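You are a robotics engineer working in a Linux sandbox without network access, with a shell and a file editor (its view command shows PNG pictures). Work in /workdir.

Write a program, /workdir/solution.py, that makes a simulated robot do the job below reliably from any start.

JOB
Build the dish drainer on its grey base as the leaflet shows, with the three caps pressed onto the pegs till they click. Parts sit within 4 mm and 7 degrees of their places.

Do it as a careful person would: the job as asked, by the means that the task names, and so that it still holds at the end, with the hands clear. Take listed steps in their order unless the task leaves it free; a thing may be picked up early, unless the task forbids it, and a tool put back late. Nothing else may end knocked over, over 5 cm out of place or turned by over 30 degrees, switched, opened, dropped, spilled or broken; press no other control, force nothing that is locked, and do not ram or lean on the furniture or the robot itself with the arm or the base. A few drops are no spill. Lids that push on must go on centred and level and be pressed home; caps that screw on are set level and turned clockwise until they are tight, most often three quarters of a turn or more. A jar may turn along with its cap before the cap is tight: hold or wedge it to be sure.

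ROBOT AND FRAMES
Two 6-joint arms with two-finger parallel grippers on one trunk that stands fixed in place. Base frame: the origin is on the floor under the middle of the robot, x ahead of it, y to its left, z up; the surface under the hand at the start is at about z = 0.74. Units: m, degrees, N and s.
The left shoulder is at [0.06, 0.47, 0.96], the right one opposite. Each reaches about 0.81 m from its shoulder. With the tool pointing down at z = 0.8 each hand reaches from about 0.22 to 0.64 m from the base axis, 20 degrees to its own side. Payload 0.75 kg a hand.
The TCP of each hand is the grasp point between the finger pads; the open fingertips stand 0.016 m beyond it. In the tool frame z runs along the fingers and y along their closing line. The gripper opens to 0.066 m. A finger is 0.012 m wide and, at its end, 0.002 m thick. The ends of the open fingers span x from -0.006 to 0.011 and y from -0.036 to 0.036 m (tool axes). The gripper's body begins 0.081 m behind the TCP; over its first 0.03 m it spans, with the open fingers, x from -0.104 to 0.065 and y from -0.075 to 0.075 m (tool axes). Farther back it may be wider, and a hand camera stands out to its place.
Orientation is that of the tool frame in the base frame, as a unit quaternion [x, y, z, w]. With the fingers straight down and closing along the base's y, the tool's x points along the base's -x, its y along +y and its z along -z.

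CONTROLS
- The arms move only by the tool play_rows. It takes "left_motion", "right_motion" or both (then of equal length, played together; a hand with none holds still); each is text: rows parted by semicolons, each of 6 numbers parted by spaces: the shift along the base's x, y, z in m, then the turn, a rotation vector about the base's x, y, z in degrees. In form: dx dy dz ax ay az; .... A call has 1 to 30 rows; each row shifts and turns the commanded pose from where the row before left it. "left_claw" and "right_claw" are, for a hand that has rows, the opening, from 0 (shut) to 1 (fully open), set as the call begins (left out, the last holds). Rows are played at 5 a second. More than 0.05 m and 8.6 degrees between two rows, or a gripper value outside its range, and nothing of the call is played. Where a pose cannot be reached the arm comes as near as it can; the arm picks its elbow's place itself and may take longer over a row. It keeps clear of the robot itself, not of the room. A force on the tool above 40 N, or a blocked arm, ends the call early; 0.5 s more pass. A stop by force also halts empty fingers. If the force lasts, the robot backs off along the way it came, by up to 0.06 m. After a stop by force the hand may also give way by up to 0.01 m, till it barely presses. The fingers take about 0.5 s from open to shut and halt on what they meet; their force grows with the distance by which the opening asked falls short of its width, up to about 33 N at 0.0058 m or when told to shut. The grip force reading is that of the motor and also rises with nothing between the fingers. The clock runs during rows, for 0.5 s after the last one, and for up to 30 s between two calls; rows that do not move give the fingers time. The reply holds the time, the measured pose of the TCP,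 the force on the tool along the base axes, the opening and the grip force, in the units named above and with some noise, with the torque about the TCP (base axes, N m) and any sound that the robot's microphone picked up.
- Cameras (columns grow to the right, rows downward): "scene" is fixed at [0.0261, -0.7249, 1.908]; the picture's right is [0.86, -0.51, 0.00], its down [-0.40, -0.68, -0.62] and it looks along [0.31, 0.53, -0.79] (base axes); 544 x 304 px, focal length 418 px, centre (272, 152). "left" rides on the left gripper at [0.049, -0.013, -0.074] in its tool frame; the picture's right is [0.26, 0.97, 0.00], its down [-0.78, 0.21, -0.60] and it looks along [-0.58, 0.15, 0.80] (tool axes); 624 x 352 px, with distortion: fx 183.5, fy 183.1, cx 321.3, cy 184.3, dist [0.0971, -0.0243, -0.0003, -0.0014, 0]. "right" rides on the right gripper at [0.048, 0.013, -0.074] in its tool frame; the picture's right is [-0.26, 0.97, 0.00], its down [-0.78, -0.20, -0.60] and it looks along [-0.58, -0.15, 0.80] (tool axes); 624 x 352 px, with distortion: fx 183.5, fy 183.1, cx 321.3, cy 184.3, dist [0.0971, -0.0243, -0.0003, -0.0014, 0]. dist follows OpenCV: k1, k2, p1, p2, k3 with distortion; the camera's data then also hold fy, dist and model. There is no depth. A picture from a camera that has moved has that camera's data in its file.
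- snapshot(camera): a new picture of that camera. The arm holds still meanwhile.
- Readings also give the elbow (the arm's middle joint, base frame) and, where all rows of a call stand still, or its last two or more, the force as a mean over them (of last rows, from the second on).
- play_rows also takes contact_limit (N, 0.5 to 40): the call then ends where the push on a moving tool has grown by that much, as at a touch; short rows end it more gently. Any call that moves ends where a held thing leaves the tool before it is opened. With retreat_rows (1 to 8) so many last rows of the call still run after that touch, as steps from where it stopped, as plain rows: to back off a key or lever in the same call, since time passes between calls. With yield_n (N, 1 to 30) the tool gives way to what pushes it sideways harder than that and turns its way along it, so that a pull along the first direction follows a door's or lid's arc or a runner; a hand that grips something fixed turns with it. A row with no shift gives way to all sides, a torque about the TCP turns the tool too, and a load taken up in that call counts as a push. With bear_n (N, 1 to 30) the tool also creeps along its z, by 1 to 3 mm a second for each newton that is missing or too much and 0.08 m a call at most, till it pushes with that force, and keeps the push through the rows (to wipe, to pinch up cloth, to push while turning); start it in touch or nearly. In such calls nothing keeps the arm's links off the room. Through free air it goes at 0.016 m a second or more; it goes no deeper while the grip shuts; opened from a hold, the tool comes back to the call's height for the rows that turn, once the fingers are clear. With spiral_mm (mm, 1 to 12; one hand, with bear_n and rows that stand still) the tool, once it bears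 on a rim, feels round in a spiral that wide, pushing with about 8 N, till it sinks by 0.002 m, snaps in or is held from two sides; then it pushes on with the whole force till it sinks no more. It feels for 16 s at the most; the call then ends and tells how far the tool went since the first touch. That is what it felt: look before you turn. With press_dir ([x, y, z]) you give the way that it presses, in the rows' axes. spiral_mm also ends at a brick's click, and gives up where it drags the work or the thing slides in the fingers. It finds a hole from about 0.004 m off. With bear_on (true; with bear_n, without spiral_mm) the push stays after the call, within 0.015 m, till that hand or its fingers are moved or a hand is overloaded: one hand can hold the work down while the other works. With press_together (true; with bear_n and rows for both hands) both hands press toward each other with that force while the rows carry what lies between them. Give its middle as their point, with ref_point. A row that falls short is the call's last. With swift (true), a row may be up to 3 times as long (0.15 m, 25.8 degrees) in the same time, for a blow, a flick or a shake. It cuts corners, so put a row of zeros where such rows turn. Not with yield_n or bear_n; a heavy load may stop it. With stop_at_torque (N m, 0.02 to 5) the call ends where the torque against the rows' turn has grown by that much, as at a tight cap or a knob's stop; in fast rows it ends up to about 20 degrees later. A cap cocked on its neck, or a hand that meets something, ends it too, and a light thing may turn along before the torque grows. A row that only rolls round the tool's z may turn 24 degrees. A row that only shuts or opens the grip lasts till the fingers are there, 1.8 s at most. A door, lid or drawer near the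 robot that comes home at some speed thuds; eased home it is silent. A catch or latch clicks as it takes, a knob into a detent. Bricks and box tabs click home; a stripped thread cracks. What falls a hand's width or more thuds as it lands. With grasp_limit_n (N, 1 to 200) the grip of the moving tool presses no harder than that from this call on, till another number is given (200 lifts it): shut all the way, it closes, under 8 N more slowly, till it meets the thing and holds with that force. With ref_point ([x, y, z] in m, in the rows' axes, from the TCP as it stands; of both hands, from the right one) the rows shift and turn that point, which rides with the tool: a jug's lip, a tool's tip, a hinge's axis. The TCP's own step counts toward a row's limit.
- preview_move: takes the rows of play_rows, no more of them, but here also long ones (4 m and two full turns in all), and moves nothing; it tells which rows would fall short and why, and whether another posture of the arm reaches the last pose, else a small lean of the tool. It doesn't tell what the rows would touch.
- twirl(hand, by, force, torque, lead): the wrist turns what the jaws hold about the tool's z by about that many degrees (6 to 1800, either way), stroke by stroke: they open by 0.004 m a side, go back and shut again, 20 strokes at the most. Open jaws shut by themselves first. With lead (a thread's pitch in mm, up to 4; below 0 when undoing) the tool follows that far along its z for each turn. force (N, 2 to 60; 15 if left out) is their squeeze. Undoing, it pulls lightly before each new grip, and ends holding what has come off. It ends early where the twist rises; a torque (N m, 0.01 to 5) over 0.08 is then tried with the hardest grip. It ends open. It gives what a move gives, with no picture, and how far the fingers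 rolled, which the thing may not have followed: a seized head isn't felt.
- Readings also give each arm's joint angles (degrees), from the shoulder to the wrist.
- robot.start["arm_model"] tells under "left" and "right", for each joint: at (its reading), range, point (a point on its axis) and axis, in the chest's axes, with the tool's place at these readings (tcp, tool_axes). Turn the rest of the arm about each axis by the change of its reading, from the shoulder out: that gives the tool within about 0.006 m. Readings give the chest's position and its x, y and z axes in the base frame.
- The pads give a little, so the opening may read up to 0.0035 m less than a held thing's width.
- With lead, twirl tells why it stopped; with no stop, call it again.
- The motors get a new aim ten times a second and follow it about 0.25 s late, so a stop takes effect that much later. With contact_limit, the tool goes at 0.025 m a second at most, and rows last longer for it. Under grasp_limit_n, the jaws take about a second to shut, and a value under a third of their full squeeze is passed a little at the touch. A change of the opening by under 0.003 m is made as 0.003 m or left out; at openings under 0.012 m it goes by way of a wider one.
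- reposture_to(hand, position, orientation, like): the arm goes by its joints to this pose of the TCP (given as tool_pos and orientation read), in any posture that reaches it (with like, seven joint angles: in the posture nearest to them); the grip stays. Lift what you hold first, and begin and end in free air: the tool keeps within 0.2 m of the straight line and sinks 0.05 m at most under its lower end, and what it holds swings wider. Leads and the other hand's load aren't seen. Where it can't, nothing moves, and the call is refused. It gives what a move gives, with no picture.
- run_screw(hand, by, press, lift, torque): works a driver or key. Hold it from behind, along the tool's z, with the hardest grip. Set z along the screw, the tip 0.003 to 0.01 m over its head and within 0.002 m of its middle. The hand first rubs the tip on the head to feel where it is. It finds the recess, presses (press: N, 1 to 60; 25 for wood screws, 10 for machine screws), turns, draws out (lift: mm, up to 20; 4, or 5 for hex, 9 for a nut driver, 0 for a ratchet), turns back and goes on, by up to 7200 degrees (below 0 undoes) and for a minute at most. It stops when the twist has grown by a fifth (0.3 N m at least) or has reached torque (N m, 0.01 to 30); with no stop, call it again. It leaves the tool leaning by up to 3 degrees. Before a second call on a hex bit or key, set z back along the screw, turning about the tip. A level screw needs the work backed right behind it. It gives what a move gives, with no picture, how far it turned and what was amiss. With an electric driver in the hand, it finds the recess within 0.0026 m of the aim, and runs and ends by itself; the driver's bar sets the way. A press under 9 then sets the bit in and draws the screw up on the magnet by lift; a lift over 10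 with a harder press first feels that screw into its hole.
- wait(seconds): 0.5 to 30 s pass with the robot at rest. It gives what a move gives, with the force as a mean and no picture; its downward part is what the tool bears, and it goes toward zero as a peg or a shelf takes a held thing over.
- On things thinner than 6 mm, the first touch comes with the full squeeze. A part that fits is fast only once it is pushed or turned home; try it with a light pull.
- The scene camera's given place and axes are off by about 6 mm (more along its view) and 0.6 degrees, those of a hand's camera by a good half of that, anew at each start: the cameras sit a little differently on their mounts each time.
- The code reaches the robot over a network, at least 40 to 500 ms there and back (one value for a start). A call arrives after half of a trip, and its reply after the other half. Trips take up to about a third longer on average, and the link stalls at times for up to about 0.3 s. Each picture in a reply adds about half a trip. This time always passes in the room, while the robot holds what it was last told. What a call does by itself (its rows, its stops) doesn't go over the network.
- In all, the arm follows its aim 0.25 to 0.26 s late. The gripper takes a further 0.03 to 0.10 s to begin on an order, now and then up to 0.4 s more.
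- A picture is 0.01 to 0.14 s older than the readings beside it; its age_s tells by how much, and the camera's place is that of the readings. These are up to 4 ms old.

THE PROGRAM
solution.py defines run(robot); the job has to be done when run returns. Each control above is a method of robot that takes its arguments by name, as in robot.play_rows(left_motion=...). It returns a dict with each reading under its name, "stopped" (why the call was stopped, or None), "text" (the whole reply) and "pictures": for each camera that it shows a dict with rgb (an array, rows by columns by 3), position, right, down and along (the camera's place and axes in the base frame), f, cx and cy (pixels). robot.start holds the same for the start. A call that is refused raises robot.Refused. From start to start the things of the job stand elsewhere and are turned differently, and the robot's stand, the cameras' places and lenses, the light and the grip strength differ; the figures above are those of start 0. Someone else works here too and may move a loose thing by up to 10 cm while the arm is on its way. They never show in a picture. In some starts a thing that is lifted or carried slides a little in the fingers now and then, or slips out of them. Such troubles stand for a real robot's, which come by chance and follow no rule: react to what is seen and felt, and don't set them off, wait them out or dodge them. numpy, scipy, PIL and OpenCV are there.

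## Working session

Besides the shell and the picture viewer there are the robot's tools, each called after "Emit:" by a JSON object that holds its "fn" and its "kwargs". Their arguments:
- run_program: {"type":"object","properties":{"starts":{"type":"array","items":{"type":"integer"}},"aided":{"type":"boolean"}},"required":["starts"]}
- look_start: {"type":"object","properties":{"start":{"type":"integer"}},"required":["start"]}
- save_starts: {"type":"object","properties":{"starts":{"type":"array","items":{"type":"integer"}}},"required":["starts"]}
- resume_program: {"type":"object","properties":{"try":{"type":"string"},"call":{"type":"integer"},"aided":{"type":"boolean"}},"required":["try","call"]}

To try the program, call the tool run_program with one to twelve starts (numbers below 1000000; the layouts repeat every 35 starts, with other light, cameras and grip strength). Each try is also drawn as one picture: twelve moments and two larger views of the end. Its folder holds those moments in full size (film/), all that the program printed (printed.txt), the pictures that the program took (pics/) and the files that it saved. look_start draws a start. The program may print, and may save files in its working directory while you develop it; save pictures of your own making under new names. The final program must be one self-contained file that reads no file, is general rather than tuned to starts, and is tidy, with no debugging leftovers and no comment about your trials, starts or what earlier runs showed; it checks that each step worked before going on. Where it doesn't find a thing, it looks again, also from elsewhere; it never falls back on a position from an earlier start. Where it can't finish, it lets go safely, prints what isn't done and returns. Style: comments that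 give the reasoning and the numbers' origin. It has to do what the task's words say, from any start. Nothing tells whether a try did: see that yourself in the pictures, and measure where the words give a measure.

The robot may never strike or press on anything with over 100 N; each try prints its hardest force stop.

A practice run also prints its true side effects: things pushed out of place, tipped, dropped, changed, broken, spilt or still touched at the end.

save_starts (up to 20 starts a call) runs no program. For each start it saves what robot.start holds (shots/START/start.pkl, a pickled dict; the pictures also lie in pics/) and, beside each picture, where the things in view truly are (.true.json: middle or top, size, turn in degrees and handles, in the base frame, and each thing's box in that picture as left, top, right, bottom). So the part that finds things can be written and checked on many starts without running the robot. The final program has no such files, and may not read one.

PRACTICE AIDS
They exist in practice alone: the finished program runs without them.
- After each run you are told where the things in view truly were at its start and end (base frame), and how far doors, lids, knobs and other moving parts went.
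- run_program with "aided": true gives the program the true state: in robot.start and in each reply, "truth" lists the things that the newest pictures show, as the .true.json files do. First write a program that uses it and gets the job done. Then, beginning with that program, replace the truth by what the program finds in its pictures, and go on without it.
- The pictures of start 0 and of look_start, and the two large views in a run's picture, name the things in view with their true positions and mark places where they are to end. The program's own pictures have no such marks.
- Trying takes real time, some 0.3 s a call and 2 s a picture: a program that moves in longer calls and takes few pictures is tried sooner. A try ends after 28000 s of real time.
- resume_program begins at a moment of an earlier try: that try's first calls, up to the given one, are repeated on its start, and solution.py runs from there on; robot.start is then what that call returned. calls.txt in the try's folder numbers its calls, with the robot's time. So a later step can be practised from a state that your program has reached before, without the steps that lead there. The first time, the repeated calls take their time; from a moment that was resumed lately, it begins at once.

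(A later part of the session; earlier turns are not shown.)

```bash
cd /workdir; cat src/e_kin.py src/f_world.py; cat tmp/base.py; cat tmp/w1.py; cat tools.py
```

```text
# ----------------------------------------------------------------------------
# The arms' geometry, as the arm model in robot.start gives it. The six angles
# are: heading, shoulder, elbow, forearm roll, wrist bend and hand roll.
# ----------------------------------------------------------------------------
SHOULDER = {"left": np.array([0.06, 0.47, 0.96]), "right": np.array([0.06, -0.47, 0.96])}
UPPER_ARM, FOREARM, HAND_LENGTH = np.array([0.06, 0.0, 0.3]), 0.3, 0.1997
JOINT_AXES = np.eye(3)[[2, 1, 1, 0, 1, 0]]
TOOL_AXES = np.array([[0.0, 0, 1], [0, 1, 0], [-1, 0, 0]])
JOINT_LOW = np.array([-175, -104, 2, -175, -105, -175]) * DEG
JOINT_HIGH = np.array([175, 70, 178, 175, 126, 175]) * DEG


def forward(hand, q):
    """The tool's pose, and a point on each joint's axis with that axis."""
    R, p, points, axes = np.eye(3), SHOULDER[hand], [], []
    links = (np.zeros(3), UPPER_ARM, np.zeros(3), (FOREARM, 0, 0), np.zeros(3), (HAND_LENGTH, 0, 0))
    for axis, angle, link in zip(JOINT_AXES, q - np.array([0, 0, np.pi / 2, 0, 0, 0]), links):
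        points.append(p)
        axes.append(R @ axis)
        R = R @ rot(axis * angle)
        p = p + R @ link
    return pose(R @ TOOL_AXES, p), np.array(points), np.array(axes)


def jacobian(hand, q):
    """Shift of the TCP and turn of the tool, in base axes, for a turn of each joint."""
    T, points, axes = forward(hand, q)
    return np.c_[np.cross(axes, T[:3, 3] - points), axes].T


def wrist_distance(hand, T):
    return np.linalg.norm(T[:3, 3] - HAND_LENGTH * T[:3, 2] - SHOULDER[hand])


def inverse(hand, T):
    """The angles with the elbow up and the wrist bent down; the arm is stretched toward what it cannot reach."""
    w = T[:3, 3] - HAND_LENGTH * T[:3, 2] - SHOULDER[hand]
    a, d = np.linalg.norm(UPPER_ARM), np.linalg.norm(w)
    at_shoulder = np.arccos(np.clip((a * a + d * d - FOREARM ** 2) / (2 * a * d), -1, 1))
    at_elbow = np.arccos(np.clip((d * d - a * a - FOREARM ** 2) / (2 * a * FOREARM), -1, 1))
    crank = np.arctan2(UPPER_ARM[0], UPPER_ARM[2])
    q = [np.arctan2(w[1], w[0]), np.arctan2(np.hypot(*w[:2]), w[2]) - at_shoulder - crank, at_elbow + crank]
    R = (rot(UP * q[0]) @ rot([0, q[1] + q[2] - np.pi / 2, 0])).T @ T[:3, :3] @ TOOL_AXES.T
    return np.r_[q, np.arctan2(R[1, 0], -R[2, 0]), np.arccos(np.clip(R[0, 0], -1, 1)), np.arctan2(R[0, 1], R[0, 2])]


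# ----------------------------------------------------------------------------
# What is known: the poses of the parts and the errors of both arms, with one
# covariance over all of them (an iterated Kalman filter on the edges seen).
# ----------------------------------------------------------------------------
TABLE_Z = 0.74


def sigma(x, y, z, rx, ry, rz):
    """Six standard deviations, given in mm and degrees."""
    return np.array([x * MM, y * MM, z * MM, rx * DEG, ry * DEG, rz * DEG])


def level(xy, yaw):
    """The uncertainty of a thing that is known to stand flat."""
    return sigma(xy, xy, 0.15, 0.05, 0.05, yaw)


def adjoint(T):
    """Takes a twist in the frame T to the frame of T's parent."""
    R, (x, y, z) = T[:3, :3], T[:3, 3]
    return np.block([[R, np.array([[0, -z, y], [z, 0, -x], [-y, x, 0]]) @ R], [np.zeros((3, 3)), R]])


def finger_solids(gap, camera):
    """Both fingers, for Picture.hide; 'camera' is given in their tool's frame."""
    return [(planes, shift(0, -gap / 2) @ np.diag([1, side, 1, 1]) @ camera) for side in (1, -1) for planes in FINGER]


class Hand:
    """Where a hand truly is. The task puts it some millimetres and degrees off its readings; an offset for
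    each joint and for the arm's base explains that to 0.5 mm and 0.08 degrees, and 'slack' holds the rest."""
    SLACK = sigma(0.5, 0.5, 0.5, 0.08, 0.08, 0.08)

    def __init__(self, world, name, start):
        self.world, self.name = world, name
        model = start["arm_model"][name]
        read = pose(Rotation.from_matrix(np.array(model["tool_axes"]).T).as_matrix(),
                    np.add(model["tcp"], start["chest position"]))
        self.given_mount = inv(read) @ Picture(start["pictures"][name]).given
        self.tool = Node(name + " tool", read)
        self.base = world.add(Node(name + " base", shift(*SHOULDER[name])), sigma(4, 4, 3, 0.3, 0.3, 0.3))
        self.offsets = world.add(Angles(name + " offsets", np.zeros(6)), np.array([1.3, 0.7, 0.8, 3, 1.5, 1.5]) * DEG)
        self.slack = world.add(Node(name + " slack", np.eye(4)), self.SLACK)
        self.camera = world.add(Node(name + " camera", self.given_mount, self.tool), sigma(2, 2, 3.5, 0.25, 0.25, 0.25))
        self.q, self.gap = inverse(name, read), start[name + "_finger_gap"]
        self.last_seen = read

    def tool_at(self, q):
        return self.base.T @ shift(*-SHOULDER[self.name]) @ forward(self.name, q + self.offsets.T)[0] @ self.slack.T

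    def nominal(self, T):
        """The true pose T as an arm without errors in base and slack would have to take it."""
        return shift(*SHOULDER[self.name]) @ inv(self.base.T) @ T @ inv(self.slack.T)

    def angles_for(self, T):
        return inverse(self.name, self.nominal(T)) - self.offsets.T

    def sensitivity(self, q):
        """The tool's own twist for a change of the base, of the offsets and of the slack."""
        true_q = q + self.offsets.T
        R = forward(self.name, true_q)[0][:3, :3]
        return {self.base: adjoint(inv(self.tool.T) @ self.base.T),
                self.offsets: np.kron(np.eye(2), R.T) @ jacobian(self.name, true_q), self.slack: np.eye(6)}

    def forget_slack(self):
        """The slack holds for one neighbourhood: it fades over 0.15 m or 40 degrees."""
        way = untwist(inv(self.last_seen) @ self.tool.T)
        keep = np.exp(-np.linalg.norm(way[:3]) / 0.15 - np.linalg.norm(way[3:]) / (40 * DEG) - 0.03)
        self.slack.T = twist(keep * untwist(self.slack.T))
        self.world.loosen(self.slack, self.SLACK * np.sqrt(1 - keep ** 2), keep)
        self.last_seen = self.tool.T


class World:
    def __init__(self):
        self.index, self.P, self.hands, self.bodies = {}, np.zeros((0, 0)), {}, []

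    def add(self, node, spread):
        self.index[node] = len(self.index)
        self.P = np.pad(self.P, (0, 6))
        self.loosen(node, spread)
        return node

    def add_body(self, name, kind, T, spread):
        self.bodies.append(self.add(Node(name, T, None, kind), spread))
        return self.bodies[-1]

    def block(self, node):
        return slice(6 * self.index[node], 6 * self.index[node] + 6)

    def loosen(self, node, spread, keep=1.0, axes=None):
        """Adds uncertainty, along the node's own axes or those of the frame 'axes' (given in the node's frame)."""
        b = self.block(node)
        self.P[b] *= keep
        self.P[:, b] *= keep
        A = np.eye(6) if axes is None else adjoint(axes)
        self.P[b, b] += A @ np.diag(np.square(spread)) @ A.T

    def put(self, node, T, spread, parent=None, axes=None):
        """Starts the node afresh at T under 'parent'."""
        node.T, node.parent = T, parent
        self.loosen(node, spread, 0.0, axes)

    def spread(self, node):
        return np.sqrt(np.diag(self.P)[self.block(node)])

    def save(self):
        return {node: (node.T, node.parent) for node in self.index}, self.P.copy()

    def restore(self, saved):
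        for node, (T, parent) in saved[0].items():
            node.T, node.parent = T, parent
        self.P[:len(saved[1]), :len(saved[1])] = saved[1]
        self.pose_hands()

    def shift_from(self, saved, x):
        for node, i in self.index.items():
            node.T = node.moved(saved[0][node][0], x[6 * i:6 * i + 6])

    def pose_hands(self, picture=None):
        """Sets the hands as they stood for that picture, or as they stand now."""
        for name, hand in self.hands.items():
            hand.tool.T = hand.tool_at(hand.q if picture is None else picture.angles[name])

    def take(self, hand, data):
        """Makes a picture ready for use."""
        picture = Picture(data)
        hand.q = inverse(hand.name, picture.given @ inv(hand.given_mount))
        picture.hand, picture.gap = hand, hand.gap
        picture.angles = {name: h.q.copy() for name, h in self.hands.items()}
        self.pose_hands()
        hand.forget_slack()
        self.pose_hands()
        self.prepare(picture)
        return picture

    def prepare(self, picture):
        hand = picture.hand
        C = hand.camera.world()
        picture.free[:] = True
        picture.hide(finger_solids(picture.gap, hand.camera.T), 4 + int(2.5 * self.spread(hand.camera)[:2].max() / MM))
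        for other in self.hands.values():
            seen_from = inv(other.tool.T) @ C
            if other is not hand and np.linalg.norm(seen_from[:3, 3]) < 0.55:
                picture.hide(finger_solids(other.gap, seen_from) + [(planes, seen_from) for planes in PALM], 4)
        rays = picture.coarse_rays() @ C[:3, :3].T
        x, y, _ = (C[:3, 3] + rays * ((TABLE_Z - C[2, 3]) / np.minimum(rays[:, 2:], -1e-3))).T
        picture.classify(picture.full_size((np.abs(x - 0.52) < 0.24) & (np.abs(y) < 0.6)) > 0)

    def rows(self, outline):
        """How far each edge point moves along its normal with each of the unknowns."""
        hands = list(self.hands.values())
        columns = {**self.index, **{hand.tool: len(self.index) + i for i, hand in enumerate(hands)}}
        J = outline.jacobian(columns)
        for hand in hands:
            of_tool = J[:, 6 * columns[hand.tool]:6 * columns[hand.tool] + 6]
            if of_tool.any():
                for node, M in hand.sensitivity(outline.picture.angles[hand.name]).items():
                    J[:, self.block(node)] += of_tool @ M
        return J[:, :len(self.P)]

    def outline(self, picture, bodies):
        self.pose_hands(picture)
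        outline = Outline(picture, picture.hand.camera, bodies, self.bodies)
        outline.locate()
        return outline

    def blur(self, J, P=None):
        """How unsure each point's place is, in pixels."""
        return np.sqrt(np.maximum(((J @ (self.P if P is None else P)) * J).sum(1), 0))

    def scan(self, pictures, bodies):
        """Where the expectation is too vague for the nearest edge to be the right one: tries many poses
        within it against all edges near by, and draws the next ones round the best."""
        views = []
        for picture in pictures:
            o = self.outline(picture, bodies)
            if len(o.P) > 5:
                J = self.rows(o)
                s, score, _ = o.evidence(np.clip(3 * self.blur(J).max(), 3, 45))
                views.append((J, s[0], score * (o.weight * ~o.creases())[:, None]))
        if not views:
            return np.zeros(len(self.P))
        values, vectors = np.linalg.eigh(self.P)
        root = vectors * np.sqrt(np.maximum(values, 0))
        _, reach, ways = np.linalg.svd(np.vstack([v[0] for v in views]) @ root, full_matrices=False)
        basis = root @ ways[:8].T
        scale = reach[0] / np.sqrt(sum(len(v[0]) for v in views))
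        random, mean, spread = np.random.default_rng(0), np.zeros(basis.shape[1]), np.eye(basis.shape[1])
        for width in np.geomspace(max(scale / 4, 0.7), 0.7, 5):
            z = random.multivariate_normal(mean, spread, 1200)
            z[0] = mean
            total = -0.15 * (z ** 2).sum(1)
            for J, first, score in views:
                wide = ndimage.gaussian_filter1d(ndimage.maximum_filter1d(score, int(2 * width) | 1, axis=1), width, axis=1)
                at = np.rint(2 * (z @ (J @ basis).T - first)).astype(int)
                total += np.pad(wide, ((0, 0), (1, 1)))[np.arange(len(J)), np.clip(at + 1, 0, wide.shape[1] + 1)].sum(1)
            best = z[np.argsort(-total)[:40]]
            mean = best[0]
            spread = (best - mean).T @ (best - mean) / len(best) + 1e-6 * np.eye(len(mean))
        return basis @ mean

    def fit(self, pictures, bodies, scan=False):
        """Takes the bodies' edges in. Returns for each body how much of it shows, and which share of that fits."""
        saved, eye = self.save(), np.eye(len(self.P))
        x = self.scan(pictures, bodies) if scan else np.zeros(len(eye))
        self.shift_from(saved, x)
        H, outlines, widest = np.zeros_like(eye), [], 6.0 if scan else 14.0
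        for narrowing in range(6):
            outlines = [o for o in (self.outline(p, bodies) for p in pictures) if len(o.P) > 2]
            for o in outlines:
                self.pose_hands(o.picture)
                o.reach = np.clip(3 * self.blur(self.rows(o)) + 1.5, 2, max(widest, 2))
                o.match(o.reach)
            for iteration in range(3):
                H, g = np.zeros_like(eye), np.zeros(len(eye))
                for o in outlines:
                    self.pose_hands(o.picture)
                    o.locate()
                    J, e, c = self.rows(o), o.residual(), np.maximum(o.reach / (2 + 1.5 * iteration), 0.45)
                    w = o.strength * o.weight / (c * (1 + (e / c) ** 2)) ** 2 * np.where(o.creases(), 0.15 * (o.reach < 3), 1)
                    H += J.T @ (J * w[:, None])
                    g += J.T @ (w * e)
                x = np.linalg.solve(eye + self.P @ H, self.P @ (g + H @ x))
                self.shift_from(saved, x)
            widest = 0.55 * max((np.percentile(o.reach, 90) for o in outlines), default=0)
            if widest < 1.2 and narrowing:
                break
        self.P = np.linalg.solve(eye + self.P @ H, self.P)
        self.P = (self.P + self.P.T) / 2
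        shown, fitting = np.zeros((2, len(bodies)))
        for o in outlines:
            self.pose_hands(o.picture)
            o.locate()
            weight = o.weight * ~o.creases()
            shown += np.bincount(o.owner, weight, len(bodies))
            fitting += np.bincount(o.owner, weight * (np.abs(o.residual()) < 0.9) * (o.strength > 0.12), len(bodies))
        self.outlines = outlines
        self.pose_hands()
        return {body: (n, k / max(n, 1e-6)) for body, n, k in zip(bodies, shown, fitting)}

    def fit_mount(self, hand, pictures):
        """Finds the camera's place on the hand from the open fingers. In the mean of several pictures
        they stay sharp while the background blurs."""
        grey = cv2.GaussianBlur(np.mean([p.rgb.mean(2) for p in pictures], 0), (0, 0), 0.6)
        lens, edges = pictures[0], np.repeat(FINGER_EDGES, (4, 14, 14), 0)
        along = np.r_[np.linspace(0.2, 0.8, 4), np.linspace(0.08, 0.92, 14), np.linspace(0.08, 0.92, 14)][:, None]
        points = edges[:, 0] + along * (edges[:, 1] - edges[:, 0]) + (0, lens.gap / 2, 0)
        points, ahead = (np.vstack([p, p * (1, -1, 1)]) for p in (points, points + 0.001 * (edges[:, 1] - edges[:, 0])))
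        side = np.repeat([1, -1], len(edges))[:, None]
        b, saved = self.block(hand.camera), self.save()

        def pixels(x, which=points):
            return lens.project(apply(inv(saved[0][hand.camera][0] @ twist(x)), which))[0]

        x, H, eye = np.zeros(len(self.P)), np.zeros_like(self.P), np.eye(len(self.P))
        for reach in (20, 14, 10, 7, 5, 3, 2, 2):
            uv = pixels(x[b])
            normal = unit(pixels(x[b], ahead) - uv)[:, ::-1] * (-1, 1) * side
            s = np.arange(-2 * reach - 2, 2 * reach + 3) / 2
            xy = (uv[:, None] + s[:, None] * normal[:, None]).astype(np.float32)
            profile = cv2.remap(grey, xy[..., 0], xy[..., 1], cv2.INTER_LINEAR)
            rise, s = np.maximum(profile[:, :-2] - profile[:, 2:], 0), s[1:-1]
            best = np.argmax((rise * np.exp(-0.5 * (s / reach) ** 2))[:, 1:-1], 1) + 1
            lo, top, hi = (rise[np.arange(len(best)), best + i] for i in (-1, 0, 1))
            goal = uv + (s[best] + np.clip(0.25 * (lo - hi) / np.minimum(lo - 2 * top + hi, -1e-6), -0.5, 0.5))[:, None] * normal
            J = np.stack([((pixels(x[b] + 1e-6 * d) - uv) * normal).sum(1) * 1e6 for d in np.eye(6)], 1)
            for iteration in range(3):
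                e, c = ((goal - pixels(x[b])) * normal).sum(1), max(0.5, reach / (2 + 1.5 * iteration))
                w = 0.2 * top / (top + 8) / (c * (1 + (e / c) ** 2)) ** 2
                H[b, b], g = J.T @ (J * w[:, None]), np.zeros(len(x))
                g[b] = J.T @ (w * e)
                x = np.linalg.solve(eye + self.P @ H, self.P @ (g + H @ x))
        share = np.mean(np.abs(e) < 0.8)
        if share > 0.7:
            self.shift_from(saved, x)
            self.P = np.linalg.solve(eye + self.P @ H, self.P)
            self.pose_hands()
        return share
import sys,glob,os; sys.path.insert(0,'/workdir'); os.chdir('/workdir')
for f in sorted(glob.glob('/workdir/src/[a-y]_*.py')): exec(compile(open(f).read(),f,'exec'))
from tools import *
import time
np.set_printoptions(suppress=True,linewidth=200,precision=2)
U=np.r_[[1000]*3,[1/DEG]*3]
KIND={'drainer base':'tray','notched bearer':'bearer','plate hoop':'hoop','glass peg':'peg','cutlery cup':'cup','peg cap':'cap','hoop holder':'holder'}
def toolpose(st,h): return pose(Rotation.from_quat(st[h+'_orientation']).as_matrix(),st[h+'_tool_pos'])
def truth_bodies(things):
    return [Node(k,flat(*t['centre'][:2],(t['yaw']+(90 if k in('bearer','hoop') else 0))*DEG,t['foot_top_z'][0]),kind=k) for t in things for k in [KIND.get(t['name'],t['name'])]]
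def scene(s):
    T={}
    for c in ('scene','left','right'):
        for t in json.load(open(f'shots/{s%35}/pics/000_{c}.true.json'))['things']: T[(t['name'],tuple(t['centre']))]=t
    B=[b for b in truth_bodies(T.values()) if b.kind!='holder']
    hp=np.mean([b.place() for b in B if b.kind=='hoop'],0); y=yaw_of([b for b in B if b.kind=='hoop'][0].T)-90*DEG
    B.append(Node('holder',flat(hp[0],hp[1],y,.74)@shift(0,-.028,0),kind='holder'))
    return B
exec(open('/workdir/tmp/base.py').read())
ims=[]
for s in (0,4,9):
    st=pickle.load(open(f'shots/{s}/start.pkl','rb')); L=pickle.load(open(f'runs/007_start{s}/log.pkl','rb'))
    w=World(); w.hands={h:Hand(w,h,st) for h in HANDS}
    B=[w.add_body(b.kind,b.kind,b.T,level(1,.5) if b.kind not in('hoop','peg') else sigma(.7,.7,.5,1.5,1.5,1)) for b in scene(s)]
    for h in HANDS:
        for o in HANDS: w.hands[o].q=inverse(o,pose(np.diag([-1.,1,-1]),(.3,.35*(1 if o=='left' else -1),1.03)))
        D=[l[1]['pictures'][h] for l in L if l[0]=='snap' and h in l[1]['pictures']][-24:]; hand=w.hands[h]
        print(s,h,'mount',w.fit_mount(hand,[w.take(hand,d) for d in D[:4]]),untwist(inv(hand.given_mount)@hand.camera.T)*U,w.spread(hand.camera)*U)
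        for n,d in enumerate(D[:12]):
            t=time.time(); p=w.take(hand,d); t1=time.time()-t; T0=hand.camera.world()
            r=w.fit([p],[b for b in B if n>2 or b.kind in('tray','holder','hoop rail','peg rail','bearer')],scan=n<3)
            print('  ',n,'%.2f %.2f'%(t1,time.time()-t),untwist(inv(T0)@hand.camera.world())*U,' '.join('%s%d/%.2f'%(b.kind[:2],k,g) for b,(k,g) in r.items() if k>25))
            if n==11 and s<9:
                im=draw(w.outlines[0],1.5); im[cv2.resize(cv2.morphologyEx(p.free.astype(np.uint8),cv2.MORPH_GRADIENT,np.ones((2,2))),im.shape[1::-1])>0]=(0,255,255); ims.append(im)
        print('   off',hand.offsets.T/DEG)
sheet(ims,'tmp/a.png',2)
import cv2,numpy as np,json,pickle,glob,os
def up(src,dst,k=3,box=None):
    im=cv2.imread(src)
    if box: im=im[box[1]:box[3],box[0]:box[2]]
    cv2.imwrite(dst,cv2.resize(im,None,fx=k,fy=k,interpolation=cv2.INTER_CUBIC))
def sheet(files,dst,cols=2,k=1,box=None,label=True):
    ims=[]
    for f in files:
        im=cv2.imread(f) if isinstance(f,str) else f
        if box: im=im[box[1]:box[3],box[0]:box[2]]
        if k!=1: im=cv2.resize(im,None,fx=k,fy=k,interpolation=cv2.INTER_CUBIC)
        im=im.copy()
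        if label and isinstance(f,str): cv2.putText(im,'/'.join(f.split('/')[-3:]).replace('/pics',''),(3,12),0,0.4,(0,255,255),1)
        ims.append(im)
    h=max(i.shape[0] for i in ims);w=max(i.shape[1] for i in ims)
    rows=(len(ims)+cols-1)//cols
    S=np.zeros((rows*h,cols*w,3),np.uint8)
    for n,i in enumerate(ims): S[n//cols*h:n//cols*h+i.shape[0],n%cols*w:n%cols*w+i.shape[1]]=i
    cv2.imwrite(dst,S)
def grid(f,k=3,box=(0,0,624,352),gam=1.0,step=20):
    im=cv2.imread(f) if isinstance(f,str) else f
    im=(255*(im/255.)**gam).astype(np.uint8)[box[1]:box[3],box[0]:box[2]]
    im=cv2.resize(im,None,fx=k,fy=k,interpolation=cv2.INTER_CUBIC)
    for x in range(-(-box[0]//step)*step,box[2],step):
        X=int((x-box[0]+.5)*k); cv2.putText(im,str(x),(X-12,10),0,.35,(0,255,255),1)
        for y in range(-(-box[1]//step)*step,box[3],step):
            Y=int((y-box[1]+.5)*k); cv2.circle(im,(X,Y),1,(0,0,255),-1); cv2.putText(im,str(y),(0,Y+4),0,.35,(0,255,255),1)
    return im
def draw(o,k=2,base=None,res=True):
    im=cv2.resize(o.picture.rgb.astype(np.uint8)[...,::-1],None,fx=k,fy=k,interpolation=cv2.INTER_CUBIC) if base is None else base
    if len(o.P)==0: return im
    o.locate()
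    r=o.residual() if res and hasattr(o,'goal') else np.zeros(len(o.P)); st=o.strength if res and hasattr(o,'goal') else np.ones(len(o.P))
    for uv,n,e,s in zip(o.uv,o.normal,r,st):
        p=tuple(np.rint(((uv+.5)*k-.5)*16).astype(int))
        cv2.circle(im,p,10,(255,0,255) if s<.15 else (0,255,0) if abs(e)<.7 else (0,0,255),-1,cv2.LINE_AA,4)
    return im
```

View /workdir/start0/pics/000_scene.png

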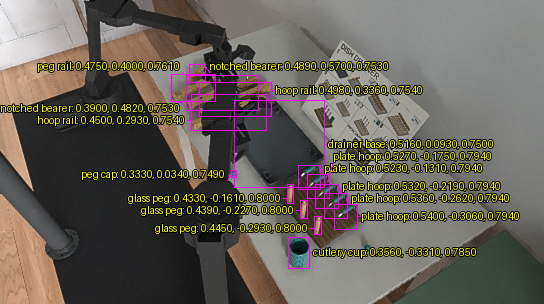

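```bash
cd /workdir; cat explib.py; cat solution.py; cat tmp/lay.py; export OMP_NUM_THREADS=1; python3 tmp/lay.py | head -120; ls runs/007_start0 runs/007_start0/film; cat runs/007_start0/calls.txt | head -20
```

```text
import numpy as np, pickle, time
from scipy.spatial.transform import Rotation as Rot
DOWN=np.array([[-1.,0,0],[0,1,0],[0,0,-1]])
SH={'left':np.array([.06,.47,.96]),'right':np.array([.06,-.47,.96])}
CAM={'left':np.array([.0486,-.0128,-.074]),'right':np.array([.048,.0128,-.074])}
def Rz(d): return Rot.from_euler('z',d,degrees=True).as_matrix()
def Ry(d): return Rot.from_euler('y',d,degrees=True).as_matrix()
def Rx(d): return Rot.from_euler('x',d,degrees=True).as_matrix()
def ori(yaw,tilt=0): return Rz(yaw)@Ry(-tilt)@DOWN
def reach(h,p,R): return np.linalg.norm(np.array(p)-R[:,2]*.2-SH[h])
def lookat(h,target,dist,yaw,tilt):
    R=ori(yaw,tilt); d=np.array([-.3,.15 if h=='left' else -.15,.94]); d/=np.linalg.norm(d)
    return np.array(target)-R@(CAM[h]+d*dist),R
class X:
    def __init__(s,robot):
        s.r=robot; s.last=robot.start; s.log=[]
        s.cmd={h:s.pose(h) for h in('left','right')}
    def pose(s,h):
        return np.array(s.last[h+'_tool_pos']),Rot.from_quat(s.last[h+'_orientation']).as_matrix()
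    def rec(s,tag,r):
        s.log.append((tag,{k:v for k,v in r.items()},{h:(s.cmd[h][0].copy(),s.cmd[h][1].copy()) for h in s.cmd}))
    def go(s,h,p,R=None,step=0.04,still=1,claw=None,quiet=False,**kw):
        p0,R0=s.cmd[h]; p=np.array(p,float); R=R0 if R is None else R
        if reach(h,p,R)>.598: print('SKIP unreachable',h,p,reach(h,p,R)); return
        rv=Rot.from_matrix(R@R0.T).as_rotvec(degrees=True)
        n=int(max(1,np.ceil(np.linalg.norm(p-p0)/step),np.ceil(np.linalg.norm(rv)/8)))
        rows=[np.r_[(p-p0)/n,rv/n]]*n+[np.zeros(6)]*still
        if claw is not None: kw[h+'_claw']=claw
        bad=False
        for i in range(0,len(rows),30):
            r=s.r.play_rows(**{h+'_motion':';'.join(' '.join('%.6f'%v for v in x) for x in rows[i:i+30])},**kw)
            s.last=r
            bad=r['stopped'] or 'out of reach' in r['text']
            if bad: break
        s.cmd[h]=(p,R); s.rec('go',r)
        q,Q=s.pose(h)
        extra=[l for l in r['text'].split('\n') if not l.startswith(('left_','right_','chest','t:')) and 'joints allow' not in l]
        if not quiet: print('go',h,p.round(4),'err mm',((q-p)*1000).round(1),'deg',Rot.from_matrix(Q@R.T).as_rotvec(degrees=True).round(1),'F',r[h+'_contact_force'],'gap',r[h+'_finger_gap'],r[h+'_grasp_force'],'t',r['t'],extra or '')
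        if bad: s.cmd[h]=(q,Q)
        return r
    def rel(s,h,d,**kw): return s.go(h,s.cmd[h][0]+np.array(d),**kw)
    def grip(s,h,c,still=3,**kw): return s.go(h,s.cmd[h][0],claw=c,still=still,**kw)
    def snap(s,c):
        r=s.r.snapshot(camera=c); s.rec('snap',r); print('snap',c,len(s.log)); return r
    def look(s,h,target,dist,yaw,tilt):
        if s.go(h,*lookat(h,target,dist,yaw,tilt)): s.snap(h)
    def save(s):
        pickle.dump(s.log,open('log.pkl','wb'))
import numpy as np, pickle, time
from scipy.spatial.transform import Rotation as Rot
DOWN=np.array([[-1.,0,0],[0,1,0],[0,0,-1]])
SH={'left':np.array([.06,.47,.96]),'right':np.array([.06,-.47,.96])}
CAM={'left':np.array([.0486,-.0128,-.074]),'right':np.array([.048,.0128,-.074])}
def Rz(d): return Rot.from_euler('z',d,degrees=True).as_matrix()
def Ry(d): return Rot.from_euler('y',d,degrees=True).as_matrix()
def Rx(d): return Rot.from_euler('x',d,degrees=True).as_matrix()
def ori(yaw,tilt=0): return Rz(yaw)@Ry(-tilt)@DOWN
def reach(h,p,R): return np.linalg.norm(np.array(p)-R[:,2]*.2-SH[h])
def lookat(h,target,dist,yaw,tilt):
    R=ori(yaw,tilt); d=np.array([-.3,.15 if h=='left' else -.15,.94]); d/=np.linalg.norm(d)
    return np.array(target)-R@(CAM[h]+d*dist),R
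class X:
    def __init__(s,robot):
        s.r=robot; s.last=robot.start; s.log=[]
        s.cmd={h:s.pose(h) for h in('left','right')}
    def pose(s,h):
        return np.array(s.last[h+'_tool_pos']),Rot.from_quat(s.last[h+'_orientation']).as_matrix()
    def rec(s,tag,r):
        s.log.append((tag,{k:v for k,v in r.items()},{h:(s.cmd[h][0].copy(),s.cmd[h][1].copy()) for h in s.cmd}))
    def go(s,h,p,R=None,step=0.04,still=1,claw=None,quiet=False,**kw):
        p0,R0=s.cmd[h]; p=np.array(p,float); R=R0 if R is None else R
        if reach(h,p,R)>.598: print('SKIP unreachable',h,p,reach(h,p,R)); return
        rv=Rot.from_matrix(R@R0.T).as_rotvec(degrees=True)
        n=int(max(1,np.ceil(np.linalg.norm(p-p0)/step),np.ceil(np.linalg.norm(rv)/8)))
        rows=[np.r_[(p-p0)/n,rv/n]]*n+[np.zeros(6)]*still
        if claw is not None: kw[h+'_claw']=claw
        bad=False
        for i in range(0,len(rows),30):
            r=s.r.play_rows(**{h+'_motion':';'.join(' '.join('%.6f'%v for v in x) for x in rows[i:i+30])},**kw)
            s.last=r
            bad=r['stopped'] or 'out of reach' in r['text']
            if bad: break
        s.cmd[h]=(p,R); s.rec('go',r)
        q,Q=s.pose(h)
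        extra=[l for l in r['text'].split('\n') if not l.startswith(('left_','right_','chest','t:')) and 'joints allow' not in l]
        if not quiet: print('go',h,p.round(4),'err mm',((q-p)*1000).round(1),'deg',Rot.from_matrix(Q@R.T).as_rotvec(degrees=True).round(1),'F',r[h+'_contact_force'],'gap',r[h+'_finger_gap'],r[h+'_grasp_force'],'t',r['t'],extra or '')
        if bad: s.cmd[h]=(q,Q)
        return r
    def rel(s,h,d,**kw): return s.go(h,s.cmd[h][0]+np.array(d),**kw)
    def grip(s,h,c,still=3,**kw): return s.go(h,s.cmd[h][0],claw=c,still=still,**kw)
    def snap(s,c):
        r=s.r.snapshot(camera=c); s.rec('snap',r); print('snap',c,len(s.log)); return r
    def look(s,h,target,dist,yaw,tilt):
        if s.go(h,*lookat(h,target,dist,yaw,tilt)): s.snap(h)
    def save(s):
        pickle.dump(s.log,open('log.pkl','wb'))
def run(robot):
    x=X(robot); rng=np.random.default_rng(1)
    tray=[t for v in [robot.start['truth']] for t in (v if isinstance(v,list) else sum(v.values(),[])) if t['name']=='drainer base'][0]
    c=np.array(tray['centre']); c[2]=.74
    x.go('left',[.3,.35,1.03]); x.go('right',[.3,-.35,1.03])
    for h,sg in (('right',-1),('left',1)):
        base=np.array([.40,sg*.10,.90]); az=np.degrees(np.arctan2(*(base-SH[h])[1::-1]))
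        x.go(h,base+[0,0,.05],ori(az,20)); x.go(h,base)
        x.snap(h)
        for ax in range(3):
            for s,n in ((1,5),(-1,10),(1,5)):
                for i in range(n):
                    d=np.zeros(3); d[ax]=s*.002; x.rel(h,d,still=0)
                    if i%5==4 or i==1: x.snap(h)
        for ax in range(3):
            for s,n in ((1,3),(-1,6),(1,3)):
                for i in range(n):
                    d=np.zeros(3); d[ax]=s*1.; x.go(h,x.cmd[h][0],Rot.from_rotvec(d,degrees=True).as_matrix()@x.cmd[h][1],still=0)
                    if i%3==2: x.snap(h)
        x.rel(h,[0,0,.06])
        k=0
        while k<24:
            tg=c+[rng.uniform(-.15,.05),sg*rng.uniform(-.05,.3),0]
            az=np.degrees(np.arctan2(*(tg-SH[h])[1::-1]))
            p,R=lookat(h,tg,rng.uniform(.24,.34),az+rng.uniform(-90,90),rng.uniform(0,35))
            if reach(h,p,R)>.58 or reach(h,p,R)<.25 or p[2]<.92 or p[0]>c[0]+.03: continue
            k+=1; x.go(h,p,R,still=0); x.snap(h)
        x.go(h,[.3,sg*.35,1.03],ori(0))
    x.save()
import json,pickle,numpy as np
for s in range(35):
    T={}
    for c in ('scene','left','right'):
        for t in json.load(open(f'shots/{s}/pics/000_{c}.true.json'))['things']:
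            T[(t['name'],tuple(t['centre']))]=t
    st=pickle.load(open(f'shots/{s}/start.pkl','rb'))
    o=f"{s}: "
    for n in ('drainer base','notched bearer','hoop rail','peg rail','cutlery cup','peg cap'):
        o+=n.split()[0][:3]+n.split()[1][:1]+' '+' '.join('(%d,%d,%d)'%(t['centre'][0]*1000,t['centre'][1]*1000,t['yaw']) if n not in('cutlery cup','peg cap') else '(%d,%d)'%(t['centre'][0]*1000,t['centre'][1]*1000) for k,t in T.items() if k[0]==n)+' '
    h=[t for k,t in T.items() if k[0]=='plate hoop']
    p=[t for k,t in T.items() if k[0]=='glass peg']
    o+='hoops%d %s %d pegs%d'%(len(h),np.round(np.mean([t['centre'] for t in h],0)*1000) if h else '',h[0]['yaw'] if h else 0,len(p))
    o+=' z0 %.3f'%min(t['foot_top_z'][0] for t in T.values())
    oth=set(k[0] for k in T)-{'drainer base','notched bearer','hoop rail','peg rail','cutlery cup','peg cap','plate hoop','glass peg'}
    print(o,oth or '', 'chest',st['chest position'][2], 'sh',st['arm_model']['left']['point'][1][:2])
S={}
for s in range(35):
    for c in ('scene','left','right'):
        for t in json.load(open(f'shots/{s}/pics/000_{c}.true.json'))['things']:
            S.setdefault(t['name'],set()).add(tuple(t['size'])+(t['tilt'],))
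print(S)
0: drab (516,93,-89) notb (489,570,-70) (390,482,-82) hoor (450,293,-1) (498,336,0) pegr (475,400,0) cutc (356,-331) pegc (333,34) hoops5 [ 532. -219.  794.] -85 pegs3 z0 0.740  chest 0.9598 sh [0.06, 0.47]
1: drab (542,83,180) notb (555,384,-79) (596,524,44) hoor (503,230,2) (564,281,2) pegr (558,328,0) cutc (418,-115) pegc (518,-445) hoops5 [ 573. -294.  794.] -85 pegs3 z0 0.740  chest 0.9601 sh [0.06, 0.47]
2: drab (395,-8,-93) notb (408,345,-91) (465,483,148) hoor (474,197,-1) (451,258,-1) pegr (425,300,0) cutc (399,-529) pegc (562,-89) hoops5 [ 498. -332.  794.] -89 pegs3 z0 0.740  chest 0.96 sh [0.06, 0.47]
3: drab (364,-19,-93) notb (438,351,-95) (533,445,59) hoor (430,192,-5) (425,245,0) pegr (393,299,1) cutc (485,-543) pegc (383,-276) hoops5 [ 552. -333.  794.] -90 pegs3 z0 0.740  chest 0.9598 sh [0.06, 0.47]
4: drab (459,38,-92) notb (370,420,-103) (410,515,-87) hoor (407,253,0) (433,302,2) pegr (426,356,1) cutc (325,-261) pegc (286,-378) hoops5 [ 535. -318.  794.] -86 pegs3 z0 0.740  chest 0.9602 sh [0.06, 0.47]
5: drab (516,-60,-93) notb (520,305,-90) (527,424,-156) hoor (488,147,-2) (498,199,3) pegr (499,257,3) cutc (452,-608) pegc (357,-146) hoops5 [ 577. -365.  794.] -87 pegs3 z0 0.740  chest 0.9599 sh [0.06, 0.47]
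6: drab (524,45,-88) notb (502,455,-98) (547,507,-91) hoor (511,267,-9) (547,380,-177) pegr (567,583,166) cutc (421,-437) pegc (361,-36) hoops5 [ 625. -273.  794.] -71 pegs3 z0 0.740  chest 0.9601 sh [0.06, 0.47]
7: drab (564,-13,-92) notb (490,340,-92) (502,447,-68) hoor (583,199,-2) (525,245,0) pegr (641,285,180) cutc (393,-81) pegc (469,-396) hoops5 [ 631. -370.  794.] -100 pegs3 z0 0.740  chest 0.9602 sh [0.06, 0.47]
8: drab (450,106,176) notb (392,455,99) (523,589,-73) hoor (469,292,0) (410,338,-2) pegr (415,389,1) cutc (294,-136) pegc (337,-361) hoops5 [ 510. -235.  794.] -90 pegs3 z0 0.740  chest 0.96 sh [0.06, 0.47]
9: drab (428,0,-90) notb (411,372,90) (410,463,70) hoor (424,202,1) (425,245,0) pegr (438,310,-2) cutc (311,-291) pegc (341,-426) hoops5 [ 521. -304.  794.] -77 pegs3 z0 0.740  chest 0.9601 sh [0.06, 0.47]
10: drab (567,44,-89) notb (581,409,-102) (525,502,78) hoor (516,237,0) (547,295,-5) pegr (525,350,0) cutc (399,-257) pegc (600,-162) hoops5 [ 648. -326.  794.] -90 pegs3 z0 0.740  chest 0.9599 sh [0.06, 0.47]
11: drab (411,72,177) notb (442,409,-89) (511,513,125) hoor (465,247,-2) (425,295,0) pegr (438,361,3) cutc (340,-294) pegc (262,-319) hoops5 [ 551. -247.  794.] -92 pegs3 z0 0.740  chest 0.9599 sh [0.06, 0.47]
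12: drab (389,-59,-87) notb (450,352,-97) (351,444,83) hoor (413,151,-3) (421,206,1) pegr (429,266,0) cutc (313,-281) pegc (325,-538) hoops5 [ 546. -374.  794.] -86 pegs3 z0 0.740  chest 0.96 sh [0.06, 0.47]
13: drab (403,-21,-97) notb (486,396,-86) (339,473,-84) hoor (403,195,3) (375,245,0) pegr (406,294,-3) cutc (293,-523) pegc  hoops5 [ 431. -351.  794.] -97 pegs3 z0 0.740 {'hoop holder'} chest 0.9599 sh [0.06, 0.47]
14: drab (422,58,166) notb (519,470,86) (445,610,114) hoor (489,276,2) (505,353,1) pegr (481,396,-1) cutc (349,-208) pegc (340,-270) hoops5 [ 516. -236.  794.] -83 pegs3 z0 0.740  chest 0.9602 sh [0.06, 0.47]
15: drab (504,138,-86) notb (482,494,-91) (444,636,30) hoor (509,346,3) (532,398,-2) pegr (513,442,1) cutc (551,-351) pegc (411,-262) hoops5 [ 592. -168.  794.] -88 pegs3 z0 0.740  chest 0.96 sh [0.06, 0.47]
16: drab (436,-20,-92) notb (420,355,-90) (441,416,97) hoor (420,221,-4) (417,514,19) pegr (405,293,5) cutc (326,-245) pegc (517,-534) hoops5 [ 541. -325.  794.] -84 pegs3 z0 0.740  chest 0.96 sh [0.06, 0.47]
17: drab (396,100,8) notb (315,506,-84) (526,579,-134) hoor (365,319,-14) (366,400,-2) pegr (375,450,0) cutc (282,-383) pegc (311,-196) hoops5 [ 473. -200.  794.] -101 pegs3 z0 0.740  chest 0.96 sh [0.06, 0.47]
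18: drab (550,14,-6) notb (459,409,-84) (549,516,100) hoor (505,248,2) (525,295,0) pegr (521,359,0) cutc (487,-502) pegc (444,-197) hoops5 [ 635. -292.  794.] -76 pegs3 z0 0.740  chest 0.9601 sh [0.06, 0.47]
19: drab (570,-20,-93) notb (526,386,-92) (507,504,-35) hoor (531,199,-2) (621,260,0) pegr (553,308,1) cutc (408,-276) pegc (388,-144) hoops5 [ 603. -337.  794.] -98 pegs3 z0 0.740  chest 0.9598 sh [0.06, 0.47]
20: drab (433,54,-87) notb (442,625,-94) (437,532,-80) hoor (428,266,-6) (403,333,-3) pegr (376,411,9) cutc (283,-272) pegc (269,-88) hoops5 [ 524. -275.  794.] -101 pegs3 z0 0.740  chest 0.96 sh [0.06, 0.47]
21: drab (508,-9,91) notb (486,356,-86) (415,498,163) hoor (463,197,0) (456,249,4) pegr (546,313,0) cutc (381,-492) pegc (386,-310) hoops5 [ 603. -340.  794.] -90 pegs3 z0 0.740  chest 0.9601 sh [0.06, 0.47]
22: drab (412,-81,-89) notb (482,330,-85) (326,381,-92) hoor (425,141,1) (407,233,-166) pegr (443,442,175) cutc (370,-374) pegc (354,-446) hoops5 [ 556. -413.  794.] -95 pegs3 z0 0.740  chest 0.9598 sh [0.06, 0.47]
23: drab (623,98,-90) notb (570,505,-90) (599,553,92) hoor (621,330,1) (439,142,-92) pegr (576,435,10) cutc (427,-205) pegc (470,-94) hoops5 [ 642. -202.  794.] -90 pegs3 z0 0.740  chest 0.9602 sh [0.06, 0.47]
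24: drab (539,-64,-88) notb (485,434,66) (592,335,-100) hoor (553,146,1) (525,200,4) pegr (521,273,-2) cutc (367,-289) pegc (426,-401) hoops5 [ 611. -415.  794.] -114 pegs3 z0 0.740  chest 0.9599 sh [0.06, 0.47]
25: drab (559,135,-86) notb (486,505,-85) (534,619,-111) hoor (538,342,-2) (566,391,-2) pegr (626,443,0) cutc (448,-352) pegc (379,184) hoops5 [ 616. -178.  794.] -89 pegs3 z0 0.740  chest 0.96 sh [0.06, 0.47]
26: drab (417,69,-4) notb (483,249,-90) (420,587,-128) hoor (416,295,1) (425,350,-2) pegr (448,398,-1) cutc (264,-215) pegc (357,-97) hoops5 [ 510. -219.  794.] -91 pegs3 z0 0.740  chest 0.9599 sh [0.06, 0.47]
27: drab (444,142,-88) notb (370,647,75) (429,583,-91) hoor (425,340,0) (425,416,0) pegr (495,499,-175) cutc (351,-372) pegc (266,42) hoops5 [ 471. -180.  794.] -94 pegs3 z0 0.740  chest 0.9602 sh [0.06, 0.47]
28: drab (414,-9,-6) notb (447,517,103) (320,412,79) hoor (444,168,-4) (407,234,5) pegr (476,319,7) cutc (312,-366) pegc (278,-227) hoops5 [ 548. -310.  794.] -100 pegs3 z0 0.740  chest 0.9599 sh [0.06, 0.47]
29: drab (429,61,89) notb (356,584,-85) (367,515,-83) hoor (417,303,-2) (409,359,-1) pegr (437,448,-4) cutc (339,-377) pegc (358,-216) hoops5 [ 532. -267.  794.] -92 pegs3 z0 0.740  chest 0.96 sh [0.06, 0.47]
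30: drab (543,126,-84) notb (491,503,90) (643,563,79) hoor (512,335,-2) (493,407,-1) pegr (525,450,0) cutc (441,-405) pegc (373,176) hoops5 [ 651. -197.  794.] -91 pegs3 z0 0.740  chest 0.9599 sh [0.06, 0.47]
31: drab (528,-16,89) notb (460,351,-91) (668,481,-154) hoor (503,196,4) (529,246,0) pegr (510,309,1) cutc (582,-508) pegc (361,-344) hoops5 [ 610. -335.  794.] -90 pegs3 z0 0.740  chest 0.96 sh [0.06, 0.47]
32: drab (372,120,-4) notb (304,472,-91) (501,551,-65) hoor (389,287,1) (389,343,1) pegr (385,402,1) cutc (562,-376) pegc (220,-99) hoops5 [ 407. -158.  794.] -68 pegs3 z0 0.740  chest 0.9599 sh [0.06, 0.47]
33: drab (597,39,-92) notb (616,404,-84) (473,527,-49) hoor (582,241,1) (656,291,-1) pegr (603,335,-1) cutc (741,-362) pegc (450,-241) hoops5 [ 612. -270.  794.] -85 pegs3 z0 0.740  chest 0.96 sh [0.06, 0.47]
34: drab (436,53,84) notb (370,405,-90) (358,515,-124) hoor (218,97,88) (399,278,8) pegr (411,360,-180) cutc (260,-187) pegc (346,-166) hoops5 [ 508. -323.  794.] -96 pegs3 z0 0.740  chest 0.9599 sh [0.06, 0.47]
{'drainer base': {(0.33, 0.23, 0.02, 0)}, 'notched bearer': {(0.02, 0.2, 0.026, 0)}, 'hoop rail': {(0.3, 0.022, 0.028, 0)}, 'peg rail': {(0.3, 0.022, 0.043, 0)}, 'plate hoop': {(0.013, 0.084, 0.098, 0)}, 'glass peg': {(0.014, 0.014, 0.11, 0)}, 'cutlery cup': {(0.055, 0.055, 0.089, 0)}, 'peg cap': {(0.018, 0.018, 0.018, 0)}, 'hoop holder': {(0.22, 0.165, 0.024, 0)}}
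runs/007_start0:
calls.txt
film
film.png
log.pkl
pics
printed.txt
solution.py

runs/007_start0/film:
00_0s.png
01_17s.png
02_38s.png
03_54s.png
04_75s.png
05_91s.png
06_116s.png
07_138s.png
08_173s.png
09_203s.png
10_252s.png
11_291s.png
1 1.8 s play_rows
2 4.0 s play_rows
3 6.4 s play_rows
4 7.6 s play_rows
5 7.7 s snapshot
6 8.5 s play_rows
7 9.3 s play_rows
8 9.4 s snapshot
9 10.2 s play_rows
10 11.0 s play_rows
11 11.8 s play_rows
12 11.9 s snapshot
13 12.7 s play_rows
14 13.5 s play_rows
15 13.6 s snapshot
16 14.4 s play_rows
17 15.2 s play_rows
18 16.1 s play_rows
19 16.1 s snapshot
20 17.0 s play_rows
```

```bash
cd /workdir; export OMP_NUM_THREADS=1; sed -i 's/rise, s = np.maximum(profile\[:, :-2\] - profile\[:, 2:\], 0), s\[1:-1\]/rise, s = np.maximum(profile[:, 2:] - profile[:, :-2], 0), s[1:-1]/' src/f_world.py; python3 tmp/w1.py | grep -E "mount|off"; python3 - <<'E'
import pickle
L=pickle.load(open('runs/007_start0/log.pkl','rb'))
r=L[3][1]
for k,v in r.items():
    print(k,repr(v)[:900])
r=L[4][1]
for k,v in r['pictures']['right'].items():
    if k!='rgb': print(k,v)
print(r.keys())
E
cat tmp/j8.py | head -60
```

```text
0 left mount 1.0 [-0.31  0.01 -1.61  0.02 -0.   -0.08] [0.44 0.39 0.47 0.23 0.23 0.14]
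   off [ 0.9   0.18  0.08 -2.95  1.48 -1.46]
0 right mount 0.9375 [-0.13 -0.86 -3.21  0.04 -0.02  0.1 ] [0.45 0.4  0.48 0.23 0.23 0.15]
   off [-0.59  0.17  0.19  2.24  1.09 -0.52]
4 left mount 0.515625 [0. 0. 0. 0. 0. 0.] [2.   2.   3.5  0.25 0.25 0.25]
   off [-1.25  0.28 -0.05  4.04 -0.64  2.13]
4 right mount 1.0 [-1.99 -1.41 -3.15  0.01 -0.06 -0.01] [0.46 0.41 0.55 0.23 0.24 0.16]
   off [ 0.48 -0.1   0.05 -1.52 -0.2  -0.26]
9 left mount 1.0 [-0.79  0.32 -3.32 -0.02 -0.02  0.15] [0.45 0.41 0.48 0.23 0.23 0.16]
   off [ 0.89  0.02 -0.1  -2.86 -0.49  0.8 ]
9 right mount 0.921875 [ 0.21 -2.43 -1.16  0.05  0.03  0.05] [0.45 0.39 0.5  0.23 0.24 0.15]
   off [-0.49 -0.15  0.39  1.74 -1.29  1.43]
stopped None
text "t: 7.6\nleft_tool_pos: [0.3024, 0.3485, 1.0346]\nleft_orientation: [0.001, 1.0, 0.001, -0.007]\nleft_contact_force: [4.5, -2.7, 0.4]\nleft_torque: [0.02, -0.06, 0.1]\nleft_finger_gap: 0.066\nleft_grasp_force: 0.0\nleft_joint angles: [26.4, -15.8, 0.0, 111.7, 0.3, 84.9, 26.2]\nleft_elbow: [0.0379, 0.4811, 1.265]\nright_tool_pos: [0.401, -0.1041, 0.9051]\nright_orientation: [-0.394, 0.903, 0.078, 0.153]\nright_contact_force: [0.6, 0.0, 3.1]\nright_torque: [-0.13, 0.03, -0.09]\nright_finger_gap: 0.066\nright_grasp_force: 0.0\nright_joint angles: [46.5, 20.5, 0.0, 94.5, 1.8, 45.3, -1.7]\nright_elbow: [0.1712, -0.3529, 1.2201]\nright joints allow a turn about the tool's z of: [170.0, -170.0]\nchest position: [0.0, 0.0, 0.9598]\nchest axes: [[1.0, 0.0, 0.0], [0.0, 1.0, 0.0], [0.0, 0.0, 1.0]]"
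t 7.6
left_tool_pos [0.3024, 0.3485, 1.0346]
left_orientation [0.001, 1.0, 0.001, -0.007]
left_contact_force [4.5, -2.7, 0.4]
left_torque [0.02, -0.06, 0.1]
left_finger_gap 0.066
left_grasp_force 0.0
left_joint angles [26.4, -15.8, 0.0, 111.7, 0.3, 84.9, 26.2]
left_elbow [0.0379, 0.4811, 1.265]
right_tool_pos [0.401, -0.1041, 0.9051]
right_orientation [-0.394, 0.903, 0.078, 0.153]
right_contact_force [0.6, 0.0, 3.1]
right_torque [-0.13, 0.03, -0.09]
right_finger_gap 0.066
right_grasp_force 0.0
right_joint angles [46.5, 20.5, 0.0, 94.5, 1.8, 45.3, -1.7]
right_elbow [0.1712, -0.3529, 1.2201]
right joints allow a turn about the tool's z of [170.0, -170.0]
chest position [0.0, 0.0, 0.9598]
chest axes [[1.0, 0.0, 0.0], [0.0, 1.0, 0.0], [0.0, 0.0, 1.0]]
truth [{'name': 'drainer base', 'centre': [0.516, 0.093, 0.75], 'size': [0.33, 0.23, 0.02], 'yaw': -89.0, 'tilt': 0, 'foot_top_z': [0.74, 0.76]}, {'name': 'notched bearer', 'centre': [0.489, 0.57, 0.753], 'size': [0.02, 0.2, 0.026], 'yaw': -70.0, 'tilt': 0, 'foot_top_z': [0.74, 0.766]}, {'name': 'notched bearer', 'centre': [0.39, 0.482, 0.753], 'size': [0.02, 0.2, 0.026], 'yaw': -82.0, 'tilt': 0, 'foot_top_z': [0.74, 0.766]}, {'name': 'hoop rail', 'centre': [0.45, 0.293, 0.754], 'size': [0.3, 0.022, 0.028], 'yaw': -1.0, 'tilt': 0, 'foot_top_z': [0.74, 0.768]}, {'name': 'hoop rail', 'centre': [0.498, 0.336, 0.754], 'size': [0.3, 0.022, 0.028], 'yaw': 0.0, 'tilt': 0, 'foot_top_z': [0.74, 0.768]}, {'name': 'peg rail', 'centre': [0.475, 0.4, 0.761], 'size': [0.3, 0.022, 0.043], 'yaw': 0.0, 'tilt': 0, 'foot_top_z': [0.74, 0.783]}, {'name': 'plate hoop', 'centre': [0.523, -0.131, 0.794], 'size': [0.
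pictures {}
position [ 0.345  -0.1478  0.9589]
right [-0.5461  0.8312  0.1045]
down [0.5211 0.2393 0.8192]
along [ 0.6559  0.5018 -0.5639]
f 183.5
cx 321.3
cy 184.3
fy 183.1
dist [ 0.0971 -0.0243 -0.0003 -0.0014  0.    ]
model radial
age_s 0.095
dict_keys(['stopped', 'text', 'taken', 'truth', 'pictures'])
exec(open('/workdir/tmp/j5.py').read().split('for s in (0')[0])
s=9;h='right'
L=pickle.load(open(f'runs/007_start{s}/log.pkl','rb')); st=pickle.load(open(f'shots/{s}/start.pkl','rb'))
G=[];prev=None
R0=toolpose(st,h)[:3,:3]@np.diag([-1,1,-1])
print(st[h+'_tool_pos'],st[h+'_joint angles'])
for l in L:
    if l[0]=='go':
        c=pose(l[2][h][1],l[2][h][0])
        if prev is not None and abs(c-prev).max()>1e-9: G.append((c,toolpose(l[1],h),np.r_[l[1][h+'_contact_force'],l[1][h+'_torque']],prev))
        prev=c
for g in G[:4]+G[-27:]:
    qc=inverse(h,g[0]); q=inverse(h,g[1]); mid=g[0]@twist(untwist(inv(g[0])@g[3])*.1)
    print(' '.join('%4.0f'%v for v in q/DEG),'|',' '.join('%5.2f%s'%(v,'+' if d>0 else '-') for v,d in zip((qc-q)/DEG,qc-inverse(h,mid))),'|',' '.join('%5.2f'%v for v in jacobian(h,q).T@g[2]),'|',' '.join('%4.1f'%v for v in grav(h,q)[1:5]))
```

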